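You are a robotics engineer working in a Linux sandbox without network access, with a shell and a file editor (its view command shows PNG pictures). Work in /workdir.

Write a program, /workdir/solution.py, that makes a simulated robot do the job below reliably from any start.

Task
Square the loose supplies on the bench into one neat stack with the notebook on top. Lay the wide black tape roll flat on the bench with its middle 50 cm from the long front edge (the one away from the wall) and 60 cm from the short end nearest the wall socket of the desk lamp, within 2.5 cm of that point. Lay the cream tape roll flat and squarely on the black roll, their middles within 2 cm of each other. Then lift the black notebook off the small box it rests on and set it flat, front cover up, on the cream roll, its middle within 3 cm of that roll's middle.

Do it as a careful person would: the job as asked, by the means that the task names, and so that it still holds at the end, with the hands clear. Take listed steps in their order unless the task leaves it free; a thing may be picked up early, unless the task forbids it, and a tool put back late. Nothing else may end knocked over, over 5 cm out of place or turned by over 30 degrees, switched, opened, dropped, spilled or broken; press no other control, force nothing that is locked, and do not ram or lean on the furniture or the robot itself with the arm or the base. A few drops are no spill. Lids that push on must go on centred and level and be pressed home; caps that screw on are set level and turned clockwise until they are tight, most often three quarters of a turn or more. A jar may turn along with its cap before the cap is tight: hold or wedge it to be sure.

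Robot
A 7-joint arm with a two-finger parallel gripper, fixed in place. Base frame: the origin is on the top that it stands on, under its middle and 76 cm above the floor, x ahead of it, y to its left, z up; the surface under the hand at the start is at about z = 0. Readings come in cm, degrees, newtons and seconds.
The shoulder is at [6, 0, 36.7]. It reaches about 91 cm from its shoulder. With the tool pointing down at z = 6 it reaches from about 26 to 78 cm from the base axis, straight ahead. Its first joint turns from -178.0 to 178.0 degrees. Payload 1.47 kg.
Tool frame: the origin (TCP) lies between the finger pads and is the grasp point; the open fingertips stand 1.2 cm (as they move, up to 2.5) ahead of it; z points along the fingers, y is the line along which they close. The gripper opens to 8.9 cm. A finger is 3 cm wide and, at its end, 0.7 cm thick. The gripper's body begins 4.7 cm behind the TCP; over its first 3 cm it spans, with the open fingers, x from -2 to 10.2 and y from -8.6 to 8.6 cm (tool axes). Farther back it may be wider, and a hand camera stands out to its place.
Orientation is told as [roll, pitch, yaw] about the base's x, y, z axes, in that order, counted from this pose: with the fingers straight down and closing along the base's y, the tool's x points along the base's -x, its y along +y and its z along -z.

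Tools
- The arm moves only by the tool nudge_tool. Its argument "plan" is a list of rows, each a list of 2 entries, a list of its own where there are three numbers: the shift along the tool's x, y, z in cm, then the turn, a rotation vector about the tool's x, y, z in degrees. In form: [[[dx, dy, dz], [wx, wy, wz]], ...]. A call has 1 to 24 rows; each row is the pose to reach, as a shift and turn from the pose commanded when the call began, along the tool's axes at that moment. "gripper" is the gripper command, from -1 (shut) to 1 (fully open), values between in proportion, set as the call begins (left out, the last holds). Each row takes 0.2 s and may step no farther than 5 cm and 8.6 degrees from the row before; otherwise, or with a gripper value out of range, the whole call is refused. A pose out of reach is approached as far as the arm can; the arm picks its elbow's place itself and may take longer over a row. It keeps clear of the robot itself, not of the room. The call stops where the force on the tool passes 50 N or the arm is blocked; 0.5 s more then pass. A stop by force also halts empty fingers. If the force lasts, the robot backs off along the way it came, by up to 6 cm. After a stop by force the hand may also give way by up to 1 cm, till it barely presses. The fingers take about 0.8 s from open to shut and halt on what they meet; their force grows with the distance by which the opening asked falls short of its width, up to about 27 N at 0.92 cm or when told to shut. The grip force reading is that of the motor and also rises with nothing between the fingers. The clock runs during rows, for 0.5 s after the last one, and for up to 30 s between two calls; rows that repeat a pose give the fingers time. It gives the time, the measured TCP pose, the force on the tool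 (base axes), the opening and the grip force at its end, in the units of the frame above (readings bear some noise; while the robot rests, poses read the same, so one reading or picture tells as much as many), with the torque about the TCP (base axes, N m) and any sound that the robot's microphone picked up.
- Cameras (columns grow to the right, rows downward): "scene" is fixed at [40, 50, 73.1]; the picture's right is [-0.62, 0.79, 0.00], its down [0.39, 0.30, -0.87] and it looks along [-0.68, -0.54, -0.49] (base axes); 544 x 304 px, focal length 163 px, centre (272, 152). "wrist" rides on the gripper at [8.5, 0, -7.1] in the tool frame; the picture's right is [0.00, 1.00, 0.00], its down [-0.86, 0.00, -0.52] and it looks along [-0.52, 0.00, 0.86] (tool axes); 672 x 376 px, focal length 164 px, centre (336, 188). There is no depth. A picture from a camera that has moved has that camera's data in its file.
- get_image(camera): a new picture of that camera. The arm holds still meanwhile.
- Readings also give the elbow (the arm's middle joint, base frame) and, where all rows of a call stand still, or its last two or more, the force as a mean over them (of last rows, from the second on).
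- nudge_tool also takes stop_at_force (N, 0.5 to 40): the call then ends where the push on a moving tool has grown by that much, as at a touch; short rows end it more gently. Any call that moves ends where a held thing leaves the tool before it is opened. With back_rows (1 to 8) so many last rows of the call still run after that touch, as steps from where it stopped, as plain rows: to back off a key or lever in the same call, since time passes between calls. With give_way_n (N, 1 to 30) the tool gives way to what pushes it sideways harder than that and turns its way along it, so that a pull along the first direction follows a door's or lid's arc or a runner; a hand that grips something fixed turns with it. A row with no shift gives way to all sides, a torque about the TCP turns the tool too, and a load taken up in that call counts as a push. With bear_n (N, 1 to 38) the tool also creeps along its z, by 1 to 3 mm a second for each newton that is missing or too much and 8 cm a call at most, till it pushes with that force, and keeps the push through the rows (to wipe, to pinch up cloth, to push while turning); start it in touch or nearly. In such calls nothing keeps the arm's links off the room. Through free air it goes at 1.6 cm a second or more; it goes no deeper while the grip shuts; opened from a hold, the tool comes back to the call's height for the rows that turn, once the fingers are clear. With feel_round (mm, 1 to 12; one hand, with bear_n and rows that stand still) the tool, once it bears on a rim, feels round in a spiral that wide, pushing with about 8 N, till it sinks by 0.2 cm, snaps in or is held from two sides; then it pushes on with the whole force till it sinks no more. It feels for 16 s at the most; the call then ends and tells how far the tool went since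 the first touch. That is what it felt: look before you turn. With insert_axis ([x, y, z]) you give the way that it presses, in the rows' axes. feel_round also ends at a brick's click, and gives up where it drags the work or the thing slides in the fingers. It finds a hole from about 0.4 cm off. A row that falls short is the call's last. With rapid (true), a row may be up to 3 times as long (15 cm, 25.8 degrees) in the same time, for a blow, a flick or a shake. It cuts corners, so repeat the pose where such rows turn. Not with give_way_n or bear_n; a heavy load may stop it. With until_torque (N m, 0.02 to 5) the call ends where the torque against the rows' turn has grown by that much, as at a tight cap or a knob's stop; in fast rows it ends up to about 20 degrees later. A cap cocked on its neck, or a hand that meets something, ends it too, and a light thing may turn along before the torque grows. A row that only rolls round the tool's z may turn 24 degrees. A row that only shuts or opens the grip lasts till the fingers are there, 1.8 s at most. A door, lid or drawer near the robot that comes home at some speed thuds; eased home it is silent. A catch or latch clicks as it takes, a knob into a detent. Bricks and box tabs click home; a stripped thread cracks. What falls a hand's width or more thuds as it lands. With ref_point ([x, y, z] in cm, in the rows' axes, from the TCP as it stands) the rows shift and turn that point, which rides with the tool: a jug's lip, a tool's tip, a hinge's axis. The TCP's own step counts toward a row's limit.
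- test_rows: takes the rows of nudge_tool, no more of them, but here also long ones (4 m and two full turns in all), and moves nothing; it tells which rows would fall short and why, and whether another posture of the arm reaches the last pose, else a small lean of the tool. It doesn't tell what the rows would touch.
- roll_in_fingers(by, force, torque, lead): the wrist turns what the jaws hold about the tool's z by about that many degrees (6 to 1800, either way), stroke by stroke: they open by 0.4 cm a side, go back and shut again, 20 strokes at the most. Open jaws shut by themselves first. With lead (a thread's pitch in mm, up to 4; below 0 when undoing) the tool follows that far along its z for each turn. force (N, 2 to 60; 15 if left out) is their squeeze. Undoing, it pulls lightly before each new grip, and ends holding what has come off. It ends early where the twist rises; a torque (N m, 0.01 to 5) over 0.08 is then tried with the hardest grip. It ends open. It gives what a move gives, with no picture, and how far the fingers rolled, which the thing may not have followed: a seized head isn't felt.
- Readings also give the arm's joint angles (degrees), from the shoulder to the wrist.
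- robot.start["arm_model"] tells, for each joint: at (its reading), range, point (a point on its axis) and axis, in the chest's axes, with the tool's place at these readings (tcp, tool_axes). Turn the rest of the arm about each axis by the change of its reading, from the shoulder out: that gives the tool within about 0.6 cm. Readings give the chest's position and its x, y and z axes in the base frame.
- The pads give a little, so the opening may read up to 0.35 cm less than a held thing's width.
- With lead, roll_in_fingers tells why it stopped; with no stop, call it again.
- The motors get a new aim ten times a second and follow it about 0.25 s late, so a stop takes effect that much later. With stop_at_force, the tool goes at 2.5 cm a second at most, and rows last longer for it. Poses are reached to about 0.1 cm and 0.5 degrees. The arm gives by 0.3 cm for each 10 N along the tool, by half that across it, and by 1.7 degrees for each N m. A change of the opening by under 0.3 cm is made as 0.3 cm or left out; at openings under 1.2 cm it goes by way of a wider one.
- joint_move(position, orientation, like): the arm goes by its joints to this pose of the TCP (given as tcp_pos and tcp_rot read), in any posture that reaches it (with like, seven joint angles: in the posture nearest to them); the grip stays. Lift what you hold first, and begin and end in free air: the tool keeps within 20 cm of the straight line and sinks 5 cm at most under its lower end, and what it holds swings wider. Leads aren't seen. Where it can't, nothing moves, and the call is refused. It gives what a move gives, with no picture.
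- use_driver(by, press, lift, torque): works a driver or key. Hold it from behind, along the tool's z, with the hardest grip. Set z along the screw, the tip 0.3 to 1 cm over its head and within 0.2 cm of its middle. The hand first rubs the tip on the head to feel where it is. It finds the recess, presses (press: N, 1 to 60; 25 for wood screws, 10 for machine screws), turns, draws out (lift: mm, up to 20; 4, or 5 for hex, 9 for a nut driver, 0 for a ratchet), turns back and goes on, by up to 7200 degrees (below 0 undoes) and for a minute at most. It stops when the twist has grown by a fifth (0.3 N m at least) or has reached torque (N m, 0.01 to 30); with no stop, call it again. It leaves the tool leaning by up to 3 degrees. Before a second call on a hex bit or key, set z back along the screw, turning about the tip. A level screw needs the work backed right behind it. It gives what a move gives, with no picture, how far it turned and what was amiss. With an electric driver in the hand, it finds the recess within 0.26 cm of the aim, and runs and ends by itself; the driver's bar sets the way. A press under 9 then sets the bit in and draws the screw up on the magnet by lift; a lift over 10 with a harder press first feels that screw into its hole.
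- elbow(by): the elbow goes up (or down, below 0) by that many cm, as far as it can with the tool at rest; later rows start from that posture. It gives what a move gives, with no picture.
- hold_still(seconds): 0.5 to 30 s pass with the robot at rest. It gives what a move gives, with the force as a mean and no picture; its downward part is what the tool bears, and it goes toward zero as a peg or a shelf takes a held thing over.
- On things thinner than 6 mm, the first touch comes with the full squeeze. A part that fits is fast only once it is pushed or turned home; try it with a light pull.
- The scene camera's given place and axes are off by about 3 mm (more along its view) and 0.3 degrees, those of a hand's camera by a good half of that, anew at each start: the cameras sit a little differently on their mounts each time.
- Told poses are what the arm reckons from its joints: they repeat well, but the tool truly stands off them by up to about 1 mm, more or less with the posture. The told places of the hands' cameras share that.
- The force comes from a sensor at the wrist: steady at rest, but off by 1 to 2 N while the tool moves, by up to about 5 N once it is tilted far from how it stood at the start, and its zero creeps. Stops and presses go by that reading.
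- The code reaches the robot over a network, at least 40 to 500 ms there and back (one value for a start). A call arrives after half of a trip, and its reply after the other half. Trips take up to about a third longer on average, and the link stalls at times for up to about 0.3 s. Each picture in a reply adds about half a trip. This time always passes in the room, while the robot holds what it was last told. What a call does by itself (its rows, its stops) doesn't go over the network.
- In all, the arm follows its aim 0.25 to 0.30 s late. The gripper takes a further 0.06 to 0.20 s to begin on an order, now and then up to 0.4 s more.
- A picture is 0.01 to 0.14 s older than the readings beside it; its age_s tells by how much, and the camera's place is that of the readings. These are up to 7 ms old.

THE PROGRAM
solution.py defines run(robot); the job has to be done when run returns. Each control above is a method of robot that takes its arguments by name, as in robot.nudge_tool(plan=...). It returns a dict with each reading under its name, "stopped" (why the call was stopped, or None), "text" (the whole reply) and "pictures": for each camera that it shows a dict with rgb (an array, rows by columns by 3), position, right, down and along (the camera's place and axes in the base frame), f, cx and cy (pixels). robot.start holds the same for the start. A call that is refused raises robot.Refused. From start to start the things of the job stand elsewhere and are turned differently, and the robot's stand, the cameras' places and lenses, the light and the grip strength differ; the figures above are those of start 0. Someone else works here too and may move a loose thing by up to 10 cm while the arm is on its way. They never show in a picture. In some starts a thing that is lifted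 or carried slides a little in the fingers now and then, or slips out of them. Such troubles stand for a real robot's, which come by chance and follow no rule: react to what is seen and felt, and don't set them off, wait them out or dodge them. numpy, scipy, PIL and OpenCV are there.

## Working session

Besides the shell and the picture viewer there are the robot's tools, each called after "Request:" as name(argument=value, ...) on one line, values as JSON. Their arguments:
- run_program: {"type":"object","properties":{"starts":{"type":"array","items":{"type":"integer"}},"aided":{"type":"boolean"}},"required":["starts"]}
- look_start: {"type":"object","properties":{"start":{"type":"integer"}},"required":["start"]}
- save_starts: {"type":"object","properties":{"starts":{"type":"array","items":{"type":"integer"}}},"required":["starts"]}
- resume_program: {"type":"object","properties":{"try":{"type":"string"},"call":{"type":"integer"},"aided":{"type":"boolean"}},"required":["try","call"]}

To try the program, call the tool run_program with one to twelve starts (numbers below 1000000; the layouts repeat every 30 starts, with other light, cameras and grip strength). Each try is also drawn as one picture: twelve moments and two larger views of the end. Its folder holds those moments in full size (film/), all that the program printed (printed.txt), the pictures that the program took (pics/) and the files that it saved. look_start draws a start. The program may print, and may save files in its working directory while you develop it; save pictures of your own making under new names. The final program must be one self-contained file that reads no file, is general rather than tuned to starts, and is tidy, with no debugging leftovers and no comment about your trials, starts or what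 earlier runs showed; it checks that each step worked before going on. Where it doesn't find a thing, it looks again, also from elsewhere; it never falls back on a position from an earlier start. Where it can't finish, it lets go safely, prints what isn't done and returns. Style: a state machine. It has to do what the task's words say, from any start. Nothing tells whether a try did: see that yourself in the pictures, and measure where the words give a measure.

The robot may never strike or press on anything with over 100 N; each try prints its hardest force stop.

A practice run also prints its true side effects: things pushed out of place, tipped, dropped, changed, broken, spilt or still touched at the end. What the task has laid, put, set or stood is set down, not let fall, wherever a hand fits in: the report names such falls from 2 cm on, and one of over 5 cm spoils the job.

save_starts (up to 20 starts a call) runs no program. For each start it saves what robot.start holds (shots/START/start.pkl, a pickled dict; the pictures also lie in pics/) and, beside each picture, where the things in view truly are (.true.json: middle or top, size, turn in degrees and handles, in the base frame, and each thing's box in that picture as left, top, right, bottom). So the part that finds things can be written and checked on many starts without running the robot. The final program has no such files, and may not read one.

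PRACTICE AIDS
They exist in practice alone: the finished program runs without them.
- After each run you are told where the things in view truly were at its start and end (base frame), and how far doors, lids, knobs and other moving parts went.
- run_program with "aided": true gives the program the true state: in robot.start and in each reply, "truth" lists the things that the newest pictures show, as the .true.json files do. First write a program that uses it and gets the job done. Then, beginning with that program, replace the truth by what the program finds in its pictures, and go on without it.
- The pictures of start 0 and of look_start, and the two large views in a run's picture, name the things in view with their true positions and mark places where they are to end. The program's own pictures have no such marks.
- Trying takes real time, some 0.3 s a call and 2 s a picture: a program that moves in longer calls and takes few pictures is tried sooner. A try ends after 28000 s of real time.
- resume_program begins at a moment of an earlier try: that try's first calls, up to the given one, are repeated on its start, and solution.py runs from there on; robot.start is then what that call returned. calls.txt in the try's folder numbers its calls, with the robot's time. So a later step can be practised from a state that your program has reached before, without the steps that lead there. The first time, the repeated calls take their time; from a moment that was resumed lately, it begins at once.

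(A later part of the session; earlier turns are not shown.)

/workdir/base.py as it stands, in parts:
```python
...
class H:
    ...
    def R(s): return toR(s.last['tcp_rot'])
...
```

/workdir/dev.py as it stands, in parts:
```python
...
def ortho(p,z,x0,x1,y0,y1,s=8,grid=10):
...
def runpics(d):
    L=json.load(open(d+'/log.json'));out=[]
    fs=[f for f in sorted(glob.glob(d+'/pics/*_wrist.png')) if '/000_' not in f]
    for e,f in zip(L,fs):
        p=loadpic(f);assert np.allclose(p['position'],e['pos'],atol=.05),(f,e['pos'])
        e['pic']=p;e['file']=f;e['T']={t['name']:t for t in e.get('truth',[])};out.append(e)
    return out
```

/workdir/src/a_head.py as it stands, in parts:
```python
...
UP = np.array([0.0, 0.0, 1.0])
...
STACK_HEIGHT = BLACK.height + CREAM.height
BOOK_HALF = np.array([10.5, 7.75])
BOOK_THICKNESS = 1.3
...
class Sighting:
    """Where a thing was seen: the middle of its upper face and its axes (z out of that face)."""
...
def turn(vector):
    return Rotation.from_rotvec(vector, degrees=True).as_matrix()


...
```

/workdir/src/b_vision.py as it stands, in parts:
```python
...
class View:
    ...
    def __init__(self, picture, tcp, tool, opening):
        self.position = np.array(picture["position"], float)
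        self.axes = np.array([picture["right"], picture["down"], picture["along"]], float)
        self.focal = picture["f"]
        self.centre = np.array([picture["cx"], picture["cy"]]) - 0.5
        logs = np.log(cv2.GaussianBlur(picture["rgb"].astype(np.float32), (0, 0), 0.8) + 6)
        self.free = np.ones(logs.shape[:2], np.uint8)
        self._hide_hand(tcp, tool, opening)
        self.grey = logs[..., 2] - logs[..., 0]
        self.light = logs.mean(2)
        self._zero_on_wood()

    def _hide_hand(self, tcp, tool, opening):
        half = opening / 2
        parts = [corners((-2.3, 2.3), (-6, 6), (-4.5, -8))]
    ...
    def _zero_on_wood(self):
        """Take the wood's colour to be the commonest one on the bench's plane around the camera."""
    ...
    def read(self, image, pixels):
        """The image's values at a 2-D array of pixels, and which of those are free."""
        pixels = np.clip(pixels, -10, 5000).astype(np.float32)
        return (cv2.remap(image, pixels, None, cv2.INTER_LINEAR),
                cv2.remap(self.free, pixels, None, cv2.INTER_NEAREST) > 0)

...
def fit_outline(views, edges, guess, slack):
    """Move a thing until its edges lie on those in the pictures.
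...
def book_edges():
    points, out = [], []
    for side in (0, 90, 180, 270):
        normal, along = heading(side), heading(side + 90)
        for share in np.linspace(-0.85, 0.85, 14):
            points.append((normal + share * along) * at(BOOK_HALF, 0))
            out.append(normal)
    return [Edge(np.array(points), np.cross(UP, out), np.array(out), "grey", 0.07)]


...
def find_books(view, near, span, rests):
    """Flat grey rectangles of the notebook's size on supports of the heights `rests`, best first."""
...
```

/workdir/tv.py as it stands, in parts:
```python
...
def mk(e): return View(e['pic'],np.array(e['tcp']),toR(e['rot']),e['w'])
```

```bash
cd /workdir; cat dev.py base.py kin.py tv.py mont.py dist.py; cat solution.py | tail -120
```

```text
import pickle,json,numpy as np,cv2
from PIL import Image
def load(i): return pickle.load(open(f'/workdir/shots/{i}/start.pkl','rb'))
def loadpic(path):
    p=json.load(open(path.replace('.png','.json')))
    p={k:(np.array(v) if isinstance(v,list) else v) for k,v in p.items()}
    p['rgb']=np.array(Image.open(path).convert('RGB'));return p
def proj(p,X):
    d=np.asarray(X,float)-p['position'];z=d@p['along']
    return np.stack([p['cx']+p['f']*(d@p['right'])/z,p['cy']+p['f']*(d@p['down'])/z],-1),z
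def ortho(p,z,x0,x1,y0,y1,s=8,grid=10):
    xs=np.arange(x0,x1,1/s);ys=np.arange(y1,y0,-1/s)
    X,Y=np.meshgrid(xs,ys);uv,d=proj(p,np.stack([X,Y,np.full_like(X,z)],-1))
    uv[d<=0]=-10
    im=cv2.remap(p['rgb'],(uv[...,0]-.5).astype('f'),(uv[...,1]-.5).astype('f'),cv2.INTER_CUBIC)
    if grid:
        for x in range(int(np.ceil(x0/grid))*grid,int(x1),grid):
            c=int(round((x-x0)*s));im[::4,c]=(0,255,255);cv2.putText(im,str(x),(c+2,12),0,.4,(255,0,0))
        for y in range(int(np.ceil((y0+.01)/grid))*grid,int(y1),grid):
            r=int(round((y1-y)*s));im[r,::4]=(0,255,255);cv2.putText(im,str(y),(2,r-2),0,.4,(255,0,0))
    return im
import glob
def runpics(d):
    L=json.load(open(d+'/log.json'));out=[]
    fs=[f for f in sorted(glob.glob(d+'/pics/*_wrist.png')) if '/000_' not in f]
    for e,f in zip(L,fs):
        p=loadpic(f);assert np.allclose(p['position'],e['pos'],atol=.05),(f,e['pos'])
        e['pic']=p;e['file']=f;e['T']={t['name']:t for t in e.get('truth',[])};out.append(e)
    return out
import numpy as np, time
from scipy.spatial.transform import Rotation as Rot
DOWN=np.diag([-1.,1,-1])
def rv(a,deg):
    a=np.asarray(a,float);return Rot.from_rotvec(a/np.linalg.norm(a)*deg,degrees=True).as_matrix()
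def toR(rpy): return Rot.from_euler('xyz',rpy,degrees=True).as_matrix()@DOWN
def toE(R): return Rot.from_matrix(R@DOWN.T).as_euler('xyz',degrees=True).tolist()
def down(yaw,tilt=0): return rv([0,0,1],yaw)@DOWN@rv([0,1,0],tilt)
def level(phi,pitch=0):
    a=np.radians(phi);z=-np.array([np.cos(a),np.sin(a),0]);y=np.array([0,0,-1.]);x=np.cross(y,z)
    return rv(np.cross([0,0,1],z),pitch)@np.c_[x,y,z]
class H:
    def __init__(s,robot): s.r=robot; s.last=robot.start; s.truth={}; s.take(robot.start,'start')
    def take(s,r,tag):
        if 'tcp_pos' in r: s.last=r
        for t in r.get('truth',[]) or []: s.truth[t['name']]=t
        if 'tcp_pos' in r: print(tag,*[r.get(k) for k in ('clock','tcp_pos','tcp_rot','ft_force','wrist_torque','gripper_width','grip_force')],np.round(r['joint angles']).astype(int).tolist(),(r['stopped'] or '')[:60])
        else: print(tag,[(t['name'],t['centre'],t['yaw'],t['tilt']) for t in r.get('truth',[]) if t['name'] in ('duct tape','masking tape','notebook','lid')])
        return r
    @property
    def p(s): return np.array(s.last['tcp_pos'])
    @property
    def R(s): return toR(s.last['tcp_rot'])
    def go(s,pos=None,R=None,step=4,turn=7,hold=0,**k):
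        pos=s.p if pos is None else np.array(pos,float);R=s.R if R is None else R
        d=s.R.T@(pos-s.p);w=Rot.from_matrix(s.R.T@R).as_rotvec(degrees=True)
        n=max(1,int(np.ceil(max(np.linalg.norm(d)/step,np.linalg.norm(w)/turn))))
        rows=[[(d*i/n).tolist(),(w*i/n).tolist()] for i in range(1,n+1)]
        rows+=rows[-1:]*hold
        r=s.take(s.r.nudge_tool(plan=rows[:24],**k),'go')
        if n>24 and not r['stopped']: return s.go(pos,R,step,turn,hold,**k)
        return r
    def grip(s,g,n=4): return s.take(s.r.nudge_tool(plan=[[[0,0,0],[0,0,0]]]*n,gripper=g),'grip')
    def jm(s,pos,R,like=None):
        k={} if like is None else {'like':list(map(float,like))}
        return s.take(s.r.joint_move(position=list(map(float,pos)),orientation=toE(R),**k),'jm')
    def pic(s,c='wrist'): return s.take(s.r.get_image(camera=c),'pic')
    def still(s): return s.take(s.r.hold_still(seconds=0.6),'still')
def G(w): return w/8.89*2-1
import numpy as np,pickle
from scipy.spatial.transform import Rotation as Rot
from scipy.optimize import least_squares
DOWN=np.diag([-1.,1,-1])
def rv(a,deg):
    a=np.asarray(a,float);a=a/np.linalg.norm(a);t=np.radians(deg)
    K=np.array([[0,-a[2],a[1]],[a[2],0,-a[0]],[-a[1],a[0],0]]);return np.eye(3)+np.sin(t)*K+(1-np.cos(t))*K@K
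class Arm:
    def __init__(s,st):
        m=st['arm_model'];c=np.array(st['chest position']);A=np.array(st['chest axes']).T
        s.at=np.array(m['at']);s.rng=np.array(m['range'])
        s.pt=np.array(m['point'])@A.T+c;s.ax=np.array(m['axis'])@A.T
        s.tcp=A@np.array(m['tcp'])+c;s.R=A@np.array(m['tool_axes']).T
    def fk(s,q):
        R=np.eye(3);t=np.zeros(3);P=[];A=[]
        for p,a,d in zip(s.pt,s.ax,np.asarray(q)-s.at):
            P.append(R@p+t);A.append(R@a)
            r=rv(a,d);t=t+R@(p-r@p);R=R@r
        return R@s.tcp+t,R@s.R,np.array(P),np.array(A)
    def ik(s,pos,R,q0,it=100):
        q=np.array(q0,float)
        for _ in range(it):
            p,r,P,A=s.fk(q)
            e=np.r_[pos-p,20*Rot.from_matrix(R@r.T).as_rotvec()]
            if np.linalg.norm(e)<.02: return q,True
            J=np.vstack([np.cross(A,p-P).T,20*A.T])
            dq=np.degrees(J.T@np.linalg.solve(J@J.T+2*np.eye(6),e))
            dq*=min(1,15/abs(dq).max())
            q=np.clip(q+dq,s.rng[:,0]+3,s.rng[:,1]-3)
        return q,False
def level(phi,side=1,pitch=0):
    a=np.radians(phi);z=-np.array([np.cos(a),np.sin(a),0]);y=np.array([0,0,side*1.]);x=np.cross(y,z)
    R=np.c_[x,y,z]
    return rv(np.cross([0,0,1],z),pitch)@R
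import sys,time;sys.path.insert(0,'/workdir')
from dev import *
src=''.join(open(f'/workdir/src/{n}.py').read() for n in ('a_head','b_vision'))
src+='''
def fingertip(opening): return 1.2+1.3*np.sqrt(max(0,1-(opening/8.9)**2))
'''
exec(src)
from base import toR
def mk(e): return View(e['pic'],np.array(e['tcp']),toR(e['rot']),e['w'])
import sys,glob
from PIL import Image,ImageDraw
def mont(files,out='/workdir/pics/o1.png',cols=3,sc=1.0):
    ims=[Image.open(f).convert('RGB') for f in files]
    w=int(max(i.width for i in ims)*sc);h=int(max(i.height for i in ims)*sc)
    M=Image.new('RGB',(w*cols,h*((len(ims)+cols-1)//cols)))
    for j,(im,f) in enumerate(zip(ims,files)):
        im=im.resize((int(im.width*sc),int(im.height*sc)),Image.LANCZOS);ImageDraw.Draw(im).text((3,3),f.split('/')[-1],fill=(255,0,0));M.paste(im,((j%cols)*w,(j//cols)*h))
    M.save(out)
if __name__=='__main__':
    d=sys.argv[1];fs=sorted(glob.glob(d+'/pics/*.png'));fs=[f for f in fs if '000_' not in f]
    a,b=(int(sys.argv[2]),int(sys.argv[3])) if len(sys.argv)>3 else (0,99)
    mont(fs[a:b or None],cols=int(sys.argv[5]) if len(sys.argv)>5 else 3,sc=float(sys.argv[4]) if len(sys.argv)>4 else .75)
import json,sys,glob,numpy as np
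for d in sys.argv[1:]:
    L=json.load(open(d+'/log.json'));prev={};out=[]
    for e in L:
        for t in e['truth']:
            n=t['name']
            if n not in('duct tape','masking tape','notebook','lid'):continue
            s=(t['centre'],t['yaw'],t['tilt'])
            if n in prev and (np.linalg.norm(np.subtract(s[0],prev[n][0]))>.35):
                out.append(f"{e['tag']}:{n[:4]}{s[0]}y{s[1]:.0f}t{s[2]}w{e['w']}".replace(' ',''))
            prev[n]=s
    print(d[-8:],' '.join(out))
import numpy as np, time
from scipy.spatial.transform import Rotation as Rot
DOWN=np.diag([-1.,1,-1])
def rv(a,deg):
    a=np.asarray(a,float);return Rot.from_rotvec(a/np.linalg.norm(a)*deg,degrees=True).as_matrix()
def toR(rpy): return Rot.from_euler('xyz',rpy,degrees=True).as_matrix()@DOWN
def toE(R): return Rot.from_matrix(R@DOWN.T).as_euler('xyz',degrees=True).tolist()
def down(yaw,tilt=0): return rv([0,0,1],yaw)@DOWN@rv([0,1,0],tilt)
def level(phi,pitch=0):
    a=np.radians(phi);z=-np.array([np.cos(a),np.sin(a),0]);y=np.array([0,0,-1.]);x=np.cross(y,z)
    return rv(np.cross([0,0,1],z),pitch)@np.c_[x,y,z]
class H:
    def __init__(s,robot): s.r=robot; s.last=robot.start; s.truth={}; s.take(robot.start,'start')
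    def take(s,r,tag):
        if 'tcp_pos' in r: s.last=r
        for t in r.get('truth',[]) or []: s.truth[t['name']]=t
        if 'tcp_pos' in r: print(tag,*[r.get(k) for k in ('clock','tcp_pos','tcp_rot','ft_force','wrist_torque','gripper_width','grip_force')],np.round(r['joint angles']).astype(int).tolist(),(r['stopped'] or '')[:60])
        else: print(tag,[(t['name'],t['centre'],t['yaw'],t['tilt']) for t in r.get('truth',[]) if t['name'] in ('duct tape','masking tape','notebook','lid')])
        return r
    @property
    def p(s): return np.array(s.last['tcp_pos'])
    @property
    def R(s): return toR(s.last['tcp_rot'])
    def go(s,pos=None,R=None,step=4,turn=7,hold=0,**k):
        pos=s.p if pos is None else np.array(pos,float);R=s.R if R is None else R
        d=s.R.T@(pos-s.p);w=Rot.from_matrix(s.R.T@R).as_rotvec(degrees=True)
        n=max(1,int(np.ceil(max(np.linalg.norm(d)/step,np.linalg.norm(w)/turn))))
        rows=[[(d*i/n).tolist(),(w*i/n).tolist()] for i in range(1,n+1)]
        rows+=rows[-1:]*hold
        r=s.take(s.r.nudge_tool(plan=rows[:24],**k),'go')
        if n>24 and not r['stopped']: return s.go(pos,R,step,turn,hold,**k)
        return r
    def grip(s,g,n=4): return s.take(s.r.nudge_tool(plan=[[[0,0,0],[0,0,0]]]*n,gripper=g),'grip')
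    def jm(s,pos,R,like=None):
        k={} if like is None else {'like':list(map(float,like))}
        return s.take(s.r.joint_move(position=list(map(float,pos)),orientation=toE(R),**k),'jm')
    def pic(s,c='wrist'): return s.take(s.r.get_image(camera=c),'pic')
    def still(s): return s.take(s.r.hold_still(seconds=0.6),'still')
def G(w): return w/8.89*2-1
import json
def run(robot):
    h=H(robot);log=[]
    def pic(tag):
        r=robot.get_image(camera='wrist');h.take(r,'pic '+tag);p=r['pictures']['wrist']
        log.append(dict(tag=tag,truth=r['truth'],pos=p['position'].tolist(),tcp=h.last['tcp_pos'],rot=h.last['tcp_rot'],w=h.last['gripper_width']));json.dump(log,open('log.json','w'))
    r=h.jm([50,-30,45],down(-90,28),[-20,10,0,110,0,70,-100])
    pic('survey')
    nb=np.array(h.truth['notebook']['centre']);goal=np.array([5*round(nb[0]/5)+30,-35,0])
    R=down(-90)
    for name,zg,z0,rm in (('duct tape',3.7,0,4.8),('masking tape',2.8,4.8,4.7)):
        c=np.array(h.truth[name]['centre']);c[2]=0;off=np.array([-rm,0,0])
        h.go(c+[-4,0,18],R,gripper=1);pic('above')
        c=np.array(h.truth[name]['centre']);c[2]=0
        h.go(c+off+[0,0,10],R,gripper=G(5));pic('pre')
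        c=np.array(h.truth[name]['centre']);c[2]=0
        h.go(c+off+[0,0,10],R)
        h.go(c+off+[0,0,zg],R,stop_at_force=5)
        h.grip(-1)
        h.go(c+off+[0,0,zg+z0+3],R,hold=2);pic('lifted')
        h.go(goal+off+[0,0,zg+z0+3],R,hold=2);pic('carried')
        h.go(goal+off+[0,0,zg+z0-.5],R,stop_at_force=3)
        h.grip(G(4.5));h.go(goal+off+[0,0,18],R);h.go(goal+[0,0,20],R,gripper=1);pic('placed')
    h.go(nb+[8,-3,20],down(-90,15));pic('nb')
    nb=np.array(h.truth['notebook']['centre']);nb[2]=7.45
    phi=24+h.truth['notebook']['yaw']+90;u=lambda f:np.array([np.cos(np.radians(f)),np.sin(np.radians(f)),0])
    R=level(phi);d=12
    h.jm(nb+u(phi)*19+[0,0,13],R,[-20,50,0,110,-52,100,-101]);pic('level high')
    h.go(nb+u(phi)*16+[0,0,4],R,gripper=G(3))
    h.go(nb+u(phi)*16,R);pic('level pre')
    h.go(nb+u(phi)*d,R,stop_at_force=2)
    h.grip(-1);pic('pinched')
    h.go(h.p+[0,0,3],R,hold=2);pic('nb lifted')
    h.go(goal+u(80)*d+[0,0,10.5],level(80),step=2,turn=4,hold=2);pic('nb carried')
    h.go(goal+u(80)*d+[0,0,7.5],level(80),stop_at_force=3)
    h.grip(G(3))
    h.go(h.p+u(80)*6);h.go(h.p+[0,0,12]);pic('nb placed')
    h.jm(goal+[0,0,28],down(-90,15),[-20,10,0,110,0,70,-100]);h.grip(1);pic('final')
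```

```bash
cd /workdir; cat > t_nb.py <<'EOF'
from tv import *
import sys
tag=sys.argv[1]
ims=[]
for i in range(0,12):
    L=runpics(f'runs/007_start{i}')
    e=[e for e in L if e['tag']==tag][0]
    if 'notebook' not in e['T']: continue
    nb=e['T']['notebook'];c=np.array(nb['centre'])
    ims.append(ortho(e['pic'],c[2]+.65,c[0]-22,c[0]+18,c[1]-15,c[1]+15,s=11,grid=0))
    a=np.radians(nb['yaw']+90);R=np.array([[np.cos(a),-np.sin(a)],[np.sin(a),np.cos(a)]])
    for q in [(-10.5,-7.75),(10.5,-7.75),(10.5,7.75),(-10.5,7.75)]:
        p=R@q;cv2.circle(ims[-1],(int((p[0]+22)*11),int((15-p[1])*11)),2,(255,0,0),-1)
h,w=min(i.shape[0] for i in ims),min(i.shape[1] for i in ims)
ims=[i[:h,:w] for i in ims]
while len(ims)%3: ims.append(ims[0]*0)
Image.fromarray(np.vstack([np.hstack(ims[i:i+3]) for i in range(0,len(ims),3)])).save('pics/o1.png')
EOF
python3 t_nb.py nb
```

```text
(no output)
```

View /workdir/pics/o1.png

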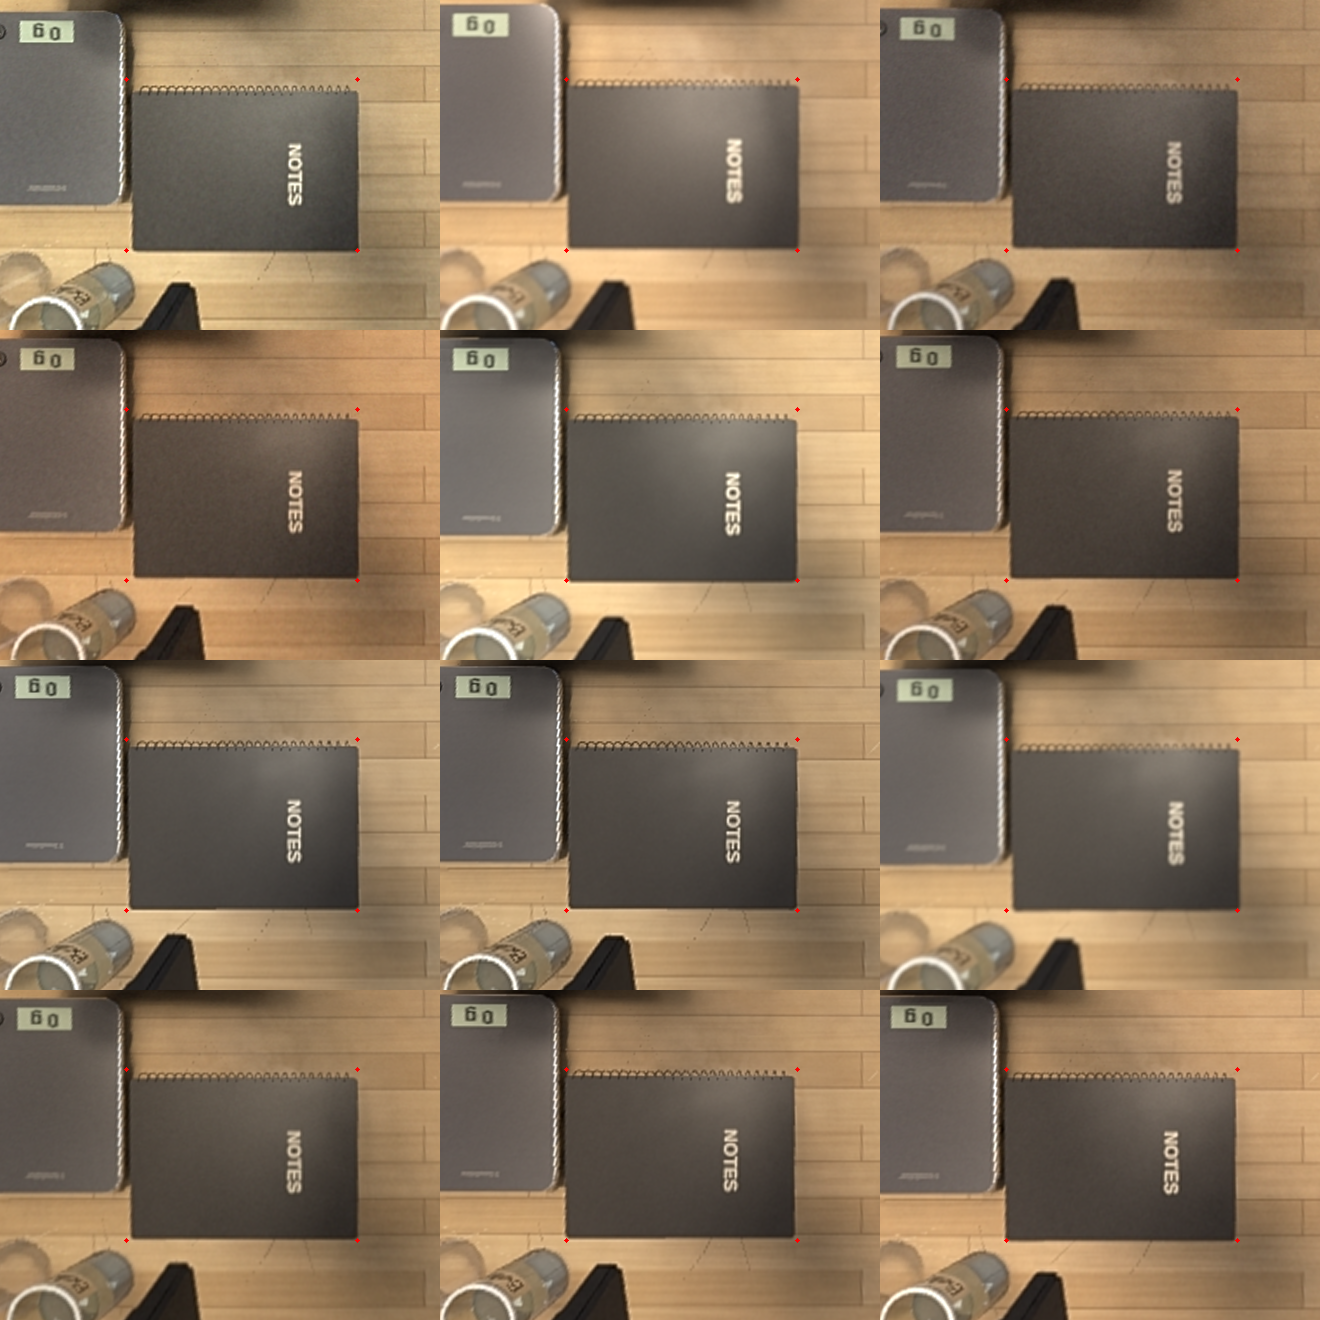

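```bash
cd /workdir; sed -i 's/BOOK_HALF = np.array(\[10.5, 7.75\])/BOOK_HALF = np.array([10.5, 7.4])/' src/a_head.py; cat > t_nb2.py <<'EOF'
from tv import *
import sys
for tag in ['survey','nb','level high','nb placed','final']:
  print(tag)
  for i in range(0,12):
    L=runpics(f'runs/007_start{i}')
    e=[e for e in L if e['tag']==tag][0]
    if 'notebook' not in e['T']: continue
    nb=e['T']['notebook'];c=np.array(nb['centre']);v=mk(e)
    g=Sighting(c+[0,-.35,.65],turn((nb['yaw']+90)*UP))
    s=fit_outline([v],book_edges(),g,(2,2,1,0,0,8))
    t=time.time();f=find_books(v,c[:2],30,[c[2]-.65]);t=time.time()-t
    print(i,c,np.round(s.top-c,2),round(s.quality,2),'|',[(np.round(b.top-c,1).tolist()[:2],round(b.quality,2)) for b in f],round(t,2))
EOF
python3 t_nb2.py
```

```text
survey
0 [ 10.  -30.    7.4] [-0.82 -0.57 -1.64] 0.8 | [([-15.3, 4.5], np.float64(0.59)), ([3.7, -3.9], np.float64(0.57))] 0.42
1 [  5.  -30.    7.4] [-1.28 -0.41 -1.25] 0.73 | [([0.2, -0.1], np.float64(0.55))] 0.39
2 [ 10.  -30.    7.4] [-1.42 -0.28 -2.42] 0.77 | [([3.7, -3.7], np.float64(0.56))] 0.4
3 [ 15.  -30.    7.4] [-1.03 -0.36 -2.39] 0.79 | [([3.7, -3.7], np.float64(0.61))] 0.41
4 [ 20.  -30.    7.4] [-1.15 -0.68 -1.57] 0.79 | [([3.0, -4.0], np.float64(0.62))] 0.4
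5 [ 15.  -30.    7.4] [-1.24 -0.3  -2.05] 0.75 | [([3.3, -3.6], np.float64(0.6))] 0.4
6 [ 15.  -30.    7.4] [-1.12 -0.32 -1.87] 0.75 | [([3.4, -3.7], np.float64(0.6))] 0.38
7 [ 15.  -30.    7.4] [-1.04 -0.11 -1.37] 0.78 | [([3.2, -3.5], np.float64(0.6)), ([0.1, -0.0], np.float64(0.57))] 0.38
8 [ 15.  -30.    7.4] [-0.96 -0.64 -2.16] 0.76 | [([3.6, -3.9], np.float64(0.6))] 0.37
9 [ 10.  -30.    7.4] [-1.45 -0.24 -2.36] 0.73 | [([-15.4, 4.7], np.float64(0.59)), ([3.5, -3.6], np.float64(0.57))] 0.38
10 [ 15.  -30.    7.4] [-1.35 -0.26 -1.32] 0.79 | [([2.8, -3.5], np.float64(0.6))] 0.37
11 [ 20.  -30.    7.4] [-1.25 -0.44 -1.36] 0.74 | [([2.8, -3.7], np.float64(0.62))] 0.35
nb
0 [ 10.  -30.    7.4] [-0.15 -0.47 -0.22] 0.93 | [([0.1, -0.4], np.float64(0.8))] 0.36
1 [  5.  -30.    7.4] [-0.15 -0.03  0.23] 1.0 | [([-0.1, 0.0], np.float64(0.91)), ([-1.7, 25.7], np.float64(0.85))] 0.38
2 [ 10.  -30.    7.4] [-0.27 -0.34 -0.57] 0.95 | [([0.1, -0.2], np.float64(0.57))] 0.38
3 [ 15.  -30.    7.4] [-0.2  -0.21 -0.52] 0.93 | [] 0.4
4 [ 20.  -30.    7.4] [-0.33 -0.41  0.09] 0.93 | [([-0.2, -0.3], np.float64(0.91))] 0.39
5 [ 15.  -30.    7.4] [-0.18 -0.07 -0.03] 0.93 | [([0.0, 0.0], np.float64(0.88))] 0.38
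6 [ 15.  -30.    7.4] [-0.18 -0.13  0.1 ] 0.95 | [([-0.0, -0.0], np.float64(0.93))] 0.39
7 [ 15.  -30.    7.4] [-0.3  -0.12 -0.02] 0.95 | [([-0.1, -0.0], np.float64(0.88))] 0.39
8 [ 15.  -30.    7.4] [-0.07 -0.38 -0.18] 1.0 | [([0.2, -0.3], np.float64(0.77))] 0.38
9 [ 10.  -30.    7.4] [-0.23 -0.21 -0.21] 0.93 | [([-0.0, -0.1], np.float64(0.82))] 0.37
10 [ 15.  -30.    7.4] [-0.56 -0.06  0.02] 0.95 | [([-0.4, 0.1], np.float64(0.91))] 0.35
11 [ 20.  -30.    7.4] [-0.48 -0.2   0.09] 0.93 | [([-0.3, -0.2], np.float64(0.93)), ([-17.9, 23.7], np.float64(0.58))] 0.38
level high
0 [ 10.  -30.    7.4] [0.43 0.11 0.44] 0.77 | [([0.6, 0.4], np.float64(0.73))] 0.38
1 [  5.  -30.    7.4] [0.54 0.54 0.2 ] 0.76 | [([2.3, 1.4], np.float64(0.58)), ([1.1, 1.3], np.float64(0.58)), ([-26.8, 13.9], np.float64(0.58))] 0.39
2 [ 10.  -30.    7.4] [0.02 0.04 0.34] 0.76 | [([-27.2, 13.4], np.float64(0.63)), ([0.3, 0.4], np.float64(0.6))] 0.4
3 [ 15.  -30.    7.4] [0.08 0.02 0.2 ] 0.82 | [([-27.2, 13.5], np.float64(0.63)), ([0.4, 0.6], np.float64(0.61))] 0.46
4 [ 20.  -30.    7.4] [0.56 0.44 0.6 ] 0.82 | [([0.6, 0.5], np.float64(0.78)), ([-27.7, 13.2], np.float64(0.56))] 0.36
5 [ 15.  -30.    7.4] [0.39 0.53 0.25] 0.8 | [([0.7, 1.0], np.float64(0.64)), ([-27.1, 13.6], np.float64(0.59))] 0.36
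6 [ 15.  -30.    7.4] [0.4  0.69 0.55] 0.78 | [([0.5, 0.8], np.float64(0.74)), ([-27.1, 13.9], np.float64(0.65))] 0.35
7 [ 15.  -30.    7.4] [0.42 0.48 0.61] 0.78 | [([0.4, 0.6], np.float64(0.8)), ([-27.3, 13.3], np.float64(0.56))] 0.35
8 [ 15.  -30.    7.4] [0.34 0.32 0.27] 0.78 | [([0.6, 0.7], np.float64(0.61)), ([-27.4, 13.5], np.float64(0.59))] 0.34
9 [ 10.  -30.    7.4] [0.2  0.26 0.34] 0.82 | [([0.4, 0.6], np.float64(0.66)), ([-27.0, 13.8], np.float64(0.56))] 0.36
10 [ 15.  -30.    7.4] [0.38 0.55 0.78] 0.84 | [([0.2, 0.4], np.float64(0.84)), ([-25.0, 16.3], np.float64(0.75))] 0.37
11 [ 20.  -30.    7.4] [0.63 0.45 0.64] 0.79 | [([0.7, 0.5], np.float64(0.81))] 0.4
nb placed
0 [ 40.  -35.1   8. ] [0.18 0.6  0.39] 0.73 | [([0.1, 0.9], np.float64(0.7))] 0.37
1 [ 35.2 -35.    8. ] [-0.25  0.97  0.16] 0.79 | [([-0.4, 1.6], np.float64(0.64))] 0.34
2 [ 42.1 -29.6  11.9] [-0.7  -1.8   0.99] 0.18 | [] 0.35
3 [ 45.  -35.6   8. ] [0.01 0.31 0.2 ] 0.68 | [([-0.2, 0.9], np.float64(0.62)), ([0.1, 1.3], np.float64(0.57))] 0.34
4 [ 50.2 -35.1   8. ] [-0.1   0.77  0.54] 0.75 | [([-0.2, 0.9], np.float64(0.73))] 0.32
5 [ 45.  -34.9   8. ] [-0.23  0.65  0.16] 0.77 | [([-0.4, 1.2], np.float64(0.66))] 0.35
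6 [ 45.2 -35.    8. ] [-0.42  0.71  0.6 ] 0.77 | [([-0.4, 0.8], np.float64(0.75))] 0.35
7 [ 45.1 -35.1   8. ] [-0.23  0.59  0.48] 0.75 | [([-0.3, 0.8], np.float64(0.7))] 0.34
8 [ 45.  -35.1   8. ] [-0.08  0.69  0.33] 0.75 | [([-0.2, 1.1], np.float64(0.68))] 0.34
9 [ 40.6 -35.7   8. ] [-0.18  0.55  0.43] 0.68 | [([-0.3, 0.8], np.float64(0.66))] 0.35
10 [ 45.2 -35.4   8. ] [-0.32  0.76  0.73] 0.71 | [([-0.3, 0.7], np.float64(0.71))] 0.34
11 [ 50.2 -35.1   8. ] [-0.04  0.91  0.61] 0.71 | [([-0.1, 1.0], np.float64(0.73))] 0.34
final
0 [ 40.  -35.1   8. ] [ 0.34 -0.56 -0.81] 1.0 | [([0.2, -0.4], np.float64(0.57))] 0.4
1 [ 35.2 -35.    8. ] [ 0.38 -0.23 -0.31] 1.0 | [([0.3, -0.1], np.float64(0.64))] 0.35
2 [ 43.6 -27.6   4.3] [ 0.21 -0.52 -0.35] 0.45 | [([-0.8, -2.4], np.float64(0.59))] 0.33
3 [ 45.  -35.6   8. ] [ 0.35 -0.41 -1.32] 1.0 | [] 0.33
4 [ 50.2 -35.1   8. ] [ 0.18 -0.48 -0.49] 1.0 | [([0.1, -0.3], np.float64(0.57))] 0.33
5 [ 45.  -34.9   8. ] [ 0.31 -0.28 -0.7 ] 1.0 | [] 0.34
6 [ 45.2 -35.    8. ] [ 0.32 -0.2  -0.35] 1.0 | [([0.2, -0.0], np.float64(0.57))] 0.36
7 [ 45.1 -35.1   8. ] [ 0.12 -0.29 -0.6 ] 1.0 | [] 0.33
8 [ 45.  -35.1   8. ] [ 0.45 -0.39 -0.77] 1.0 | [] 0.35
9 [ 40.6 -35.7   8. ] [ 0.35 -0.31 -0.87] 1.0 | [] 0.34
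10 [ 45.2 -35.4   8. ] [-0.04 -0.17 -0.69] 1.0 | [] 0.35
11 [ 50.2 -35.1   8. ] [ 0.01 -0.34 -0.49] 1.0 | [] 0.35
```

```bash
cd /workdir; python3 - <<'EOF'
import re
s=open('src/b_vision.py').read()
s=s.replace('''        self._zero_on_wood()

''','''        self._zero_on_wood()
        self.shade = -np.exp(self.light)

''',1)
s=s.replace('np.array(out), "grey", 0.07)]','np.array(out), "shade", 0.07)]')
open('src/b_vision.py','w').write(s)
EOF
python3 t_nb2.py | sed 's/np.float64//g'
```

```text
survey
0 [ 10.  -30.    7.4] [ 1.43 -0.34  1.14] 0.98 | [([1.0, -0.4], (0.88)), ([4.3, -3.5], (0.59))] 0.38
1 [  5.  -30.    7.4] [ 1.89 -0.11  2.34] 0.96 | [] 0.38
2 [ 10.  -30.    7.4] [1.55 0.   1.31] 0.96 | [([1.0, -0.0], (0.84))] 0.37
3 [ 15.  -30.    7.4] [ 1.46 -0.07  1.14] 0.98 | [([1.1, -0.1], (0.98)), ([4.3, -3.2], (0.61))] 0.37
4 [ 20.  -30.    7.4] [ 0.78 -0.44  1.56] 1.0 | [([0.1, -0.5], (0.81)), ([3.6, -3.5], (0.63))] 0.4
5 [ 15.  -30.    7.4] [1.26 0.01 1.56] 0.98 | [([0.5, -0.1], (0.82)), ([3.9, -3.1], (0.61))] 0.33
6 [ 15.  -30.    7.4] [ 1.22 -0.06  1.46] 0.98 | [([0.6, -0.1], (0.84)), ([4.0, -3.1], (0.61))] 0.35
7 [ 15.  -30.    7.4] [1.13 0.04 1.61] 0.98 | [([0.3, -0.0], (0.82)), ([3.8, -3.1], (0.61))] 0.35
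8 [ 15.  -30.    7.4] [ 1.43 -0.31  1.38] 0.98 | [([0.9, -0.4], (0.9)), ([4.3, -3.5], (0.6))] 0.34
9 [ 10.  -30.    7.4] [1.42 0.06 1.31] 0.96 | [([0.9, -0.1], (0.89)), ([4.1, -3.1], (0.59))] 0.38
10 [ 15.  -30.    7.4] [1.04 0.01 1.97] 0.98 | [([3.4, -3.0], (0.61))] 0.35
11 [ 20.  -30.    7.4] [ 0.6  -0.26  1.61] 1.0 | [([-0.1, -0.3], (0.74)), ([3.3, -3.4], (0.61)), ([-18.1, 6.5], (0.55))] 0.34
nb
0 [ 10.  -30.    7.4] [ 0.01 -0.3   0.9 ] 0.8 | [([-0.0, -0.4], (0.84)), ([-3.3, -3.8], (0.68))] 0.38
1 [  5.  -30.    7.4] [0.03 0.09 1.43] 0.79 | [([0.0, -0.2], (0.8))] 0.41
2 [ 10.  -30.    7.4] [-0.05 -0.23  0.73] 0.88 | [([-0.1, -0.3], (0.88)), ([3.0, -3.5], (0.62)), ([-3.2, -3.5], (0.6))] 0.37
3 [ 15.  -30.    7.4] [ 0.04 -0.06  0.85] 0.86 | [([0.0, -0.1], (0.79)), ([3.2, -3.3], (0.63)), ([-3.1, -3.4], (0.55))] 0.37
4 [ 20.  -30.    7.4] [-0.13 -0.31  1.29] 0.88 | [([-0.1, -0.5], (0.77))] 0.38
5 [ 15.  -30.    7.4] [ 0.02 -0.06  1.07] 0.86 | [([0.1, -0.2], (0.77)), ([3.2, -3.4], (0.66))] 0.37
6 [ 15.  -30.    7.4] [ 0.   -0.03  1.29] 0.8 | [([-0.0, -0.2], (0.73)), ([3.2, -3.4], (0.65))] 0.39
7 [ 15.  -30.    7.4] [-0.11  0.06  1.2 ] 0.88 | [([-0.1, -0.2], (0.79)), ([3.0, -3.3], (0.56))] 0.38
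8 [ 15.  -30.    7.4] [ 0.12 -0.26  1.02] 0.84 | [([0.1, -0.4], (0.73)), ([-3.1, -3.6], (0.62))] 0.37
9 [ 10.  -30.    7.4] [-0.04 -0.14  0.98] 0.88 | [([-0.1, -0.3], (0.84)), ([3.1, -3.4], (0.69))] 0.35
10 [ 15.  -30.    7.4] [-0.35  0.06  1.15] 0.86 | [([-0.4, -0.1], (0.77)), ([2.8, -3.4], (0.65))] 0.35
11 [ 20.  -30.    7.4] [-0.26 -0.1   1.3 ] 0.79 | [([-0.2, -0.3], (0.75))] 0.38
level high
0 [ 10.  -30.    7.4] [1.15 0.87 0.95] 0.92 | [([0.8, 0.6], (0.73)), ([-26.0, 13.0], (0.55))] 0.38
1 [  5.  -30.    7.4] [1.   0.33 0.53] 0.88 | [([1.1, 1.3], (0.78)), ([-25.6, 13.7], (0.59))] 0.39
2 [ 10.  -30.    7.4] [0.92 1.08 1.09] 0.9 | [([0.5, 0.7], (0.66)), ([-26.0, 13.5], (0.59))] 0.41
3 [ 15.  -30.    7.4] [0.97 0.98 0.9 ] 0.94 | [([0.7, 0.7], (0.8))] 0.36
4 [ 20.  -30.    7.4] [0.94 0.21 0.86] 0.88 | [([0.8, 0.8], (0.66))] 0.39
5 [ 15.  -30.    7.4] [0.82 0.11 0.52] 0.92 | [([1.0, 1.1], (0.84)), ([-25.8, 13.7], (0.56))] 0.4
6 [ 15.  -30.    7.4] [0.75 0.21 0.72] 0.9 | [([0.7, 1.1], (0.66))] 0.4
7 [ 15.  -30.    7.4] [0.75 0.2  0.83] 0.88 | [([0.7, 0.8], (0.68))] 0.36
8 [ 15.  -30.    7.4] [ 0.79 -0.04  0.58] 0.92 | [([0.9, 0.9], (0.76))] 0.36
9 [ 10.  -30.    7.4] [ 0.7  -0.    0.69] 0.85 | [([0.7, 0.9], (0.66))] 0.37
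10 [ 15.  -30.    7.4] [0.85 0.65 1.19] 0.73 | [([4.1, -0.3], (0.57))] 0.4
11 [ 20.  -30.    7.4] [1.11 0.58 1.03] 0.72 | [([-26.2, 13.0], (0.64)), ([0.9, 0.8], (0.61))] 0.38
nb placed
0 [ 40.  -35.1   8. ] [0.81 0.53 0.56] 0.95 | [([0.6, 0.7], (0.84))] 0.35
1 [ 35.2 -35.    8. ] [0.29 0.95 0.4 ] 0.89 | [([-0.3, 1.8], (0.7))] 0.38
2 [ 42.1 -29.6  11.9] [ 1.22 -1.37 -0.55] 0.26 | [] 0.4
3 [ 45.  -35.6   8. ] [0.6  0.51 0.55] 0.93 | [([0.2, 0.8], (0.79))] 0.41
4 [ 50.2 -35.1   8. ] [0.46 0.81 0.79] 0.91 | [([0.5, 0.6], (0.93)), ([-0.2, 0.8], (0.68))] 0.39
5 [ 45.  -34.9   8. ] [ 0.07 -0.17  0.17] 0.98 | [([-0.0, 1.2], (0.82))] 0.39
6 [ 45.2 -35.    8. ] [0.17 0.68 0.8 ] 0.95 | [([0.2, 0.5], (0.93))] 0.39
7 [ 45.1 -35.1   8. ] [0.34 0.61 0.69] 0.95 | [([0.4, 0.6], (0.95))] 0.39
8 [ 45.  -35.1   8. ] [0.52 0.64 0.53] 0.95 | [([0.1, 1.0], (0.84))] 0.37
9 [ 40.6 -35.7   8. ] [0.4  0.72 0.72] 0.93 | [([-0.4, 1.2], (0.71)), ([-0.4, 0.9], (0.57))] 0.41
10 [ 45.2 -35.4   8. ] [0.27 0.87 1.  ] 0.95 | [([0.4, 0.4], (0.82))] 0.41
11 [ 50.2 -35.1   8. ] [0.54 0.95 0.84] 0.96 | [([0.6, 0.7], (0.93))] 0.37
final
0 [ 40.  -35.1   8. ] [ 0.4  -0.46  0.03] 1.0 | [([0.3, -0.3], (0.96))] 0.38
1 [ 35.2 -35.    8. ] [ 0.39 -0.11  0.61] 1.0 | [([0.4, -0.1], (1.0))] 0.37
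2 [ 43.6 -27.6   4.3] [-0.72 -1.81 -0.03] 0.68 | [([-0.8, -2.0], (0.57))] 0.37
3 [ 45.  -35.6   8. ] [ 0.38 -0.23 -0.17] 1.0 | [([0.3, -0.1], (0.73))] 0.4
4 [ 50.2 -35.1   8. ] [ 0.2  -0.37  0.38] 1.0 | [([0.2, -0.3], (1.0))] 0.39
5 [ 45.  -34.9   8. ] [ 0.34 -0.15  0.34] 1.0 | [([0.3, -0.1], (1.0))] 0.38
6 [ 45.2 -35.    8. ] [ 0.35 -0.12  0.49] 1.0 | [([0.3, -0.1], (1.0)), ([-3.3, -5.5], (0.56))] 0.4
7 [ 45.1 -35.1   8. ] [ 0.16 -0.2   0.28] 1.0 | [([0.1, -0.1], (1.0))] 0.36
8 [ 45.  -35.1   8. ] [ 0.49 -0.28  0.18] 1.0 | [([0.5, -0.2], (1.0))] 0.37
9 [ 40.6 -35.7   8. ] [ 0.36 -0.16  0.16] 1.0 | [([0.3, -0.1], (1.0))] 0.38
10 [ 45.2 -35.4   8. ] [ 0.01 -0.04  0.28] 1.0 | [([-0.0, 0.0], (1.0))] 0.37
11 [ 50.2 -35.1   8. ] [ 0.05 -0.21  0.47] 1.0 | [([0.0, -0.2], (1.0))] 0.37
```

```bash
cd /workdir; python3 - <<'EOF'
from tv import *
ims=[]
for i in (1,4):
    L=runpics(f'runs/007_start{i}')
    row=[]
    for tag in ('survey','level high','level pre','pinched'):
        e=[e for e in L if e['tag']==tag][0]
        row.append(e['pic']['rgb'])
    ims.append(np.vstack(row))
Image.fromarray(np.hstack(ims)).save('pics/o1.png')
EOF
```

```text
(no output)
```

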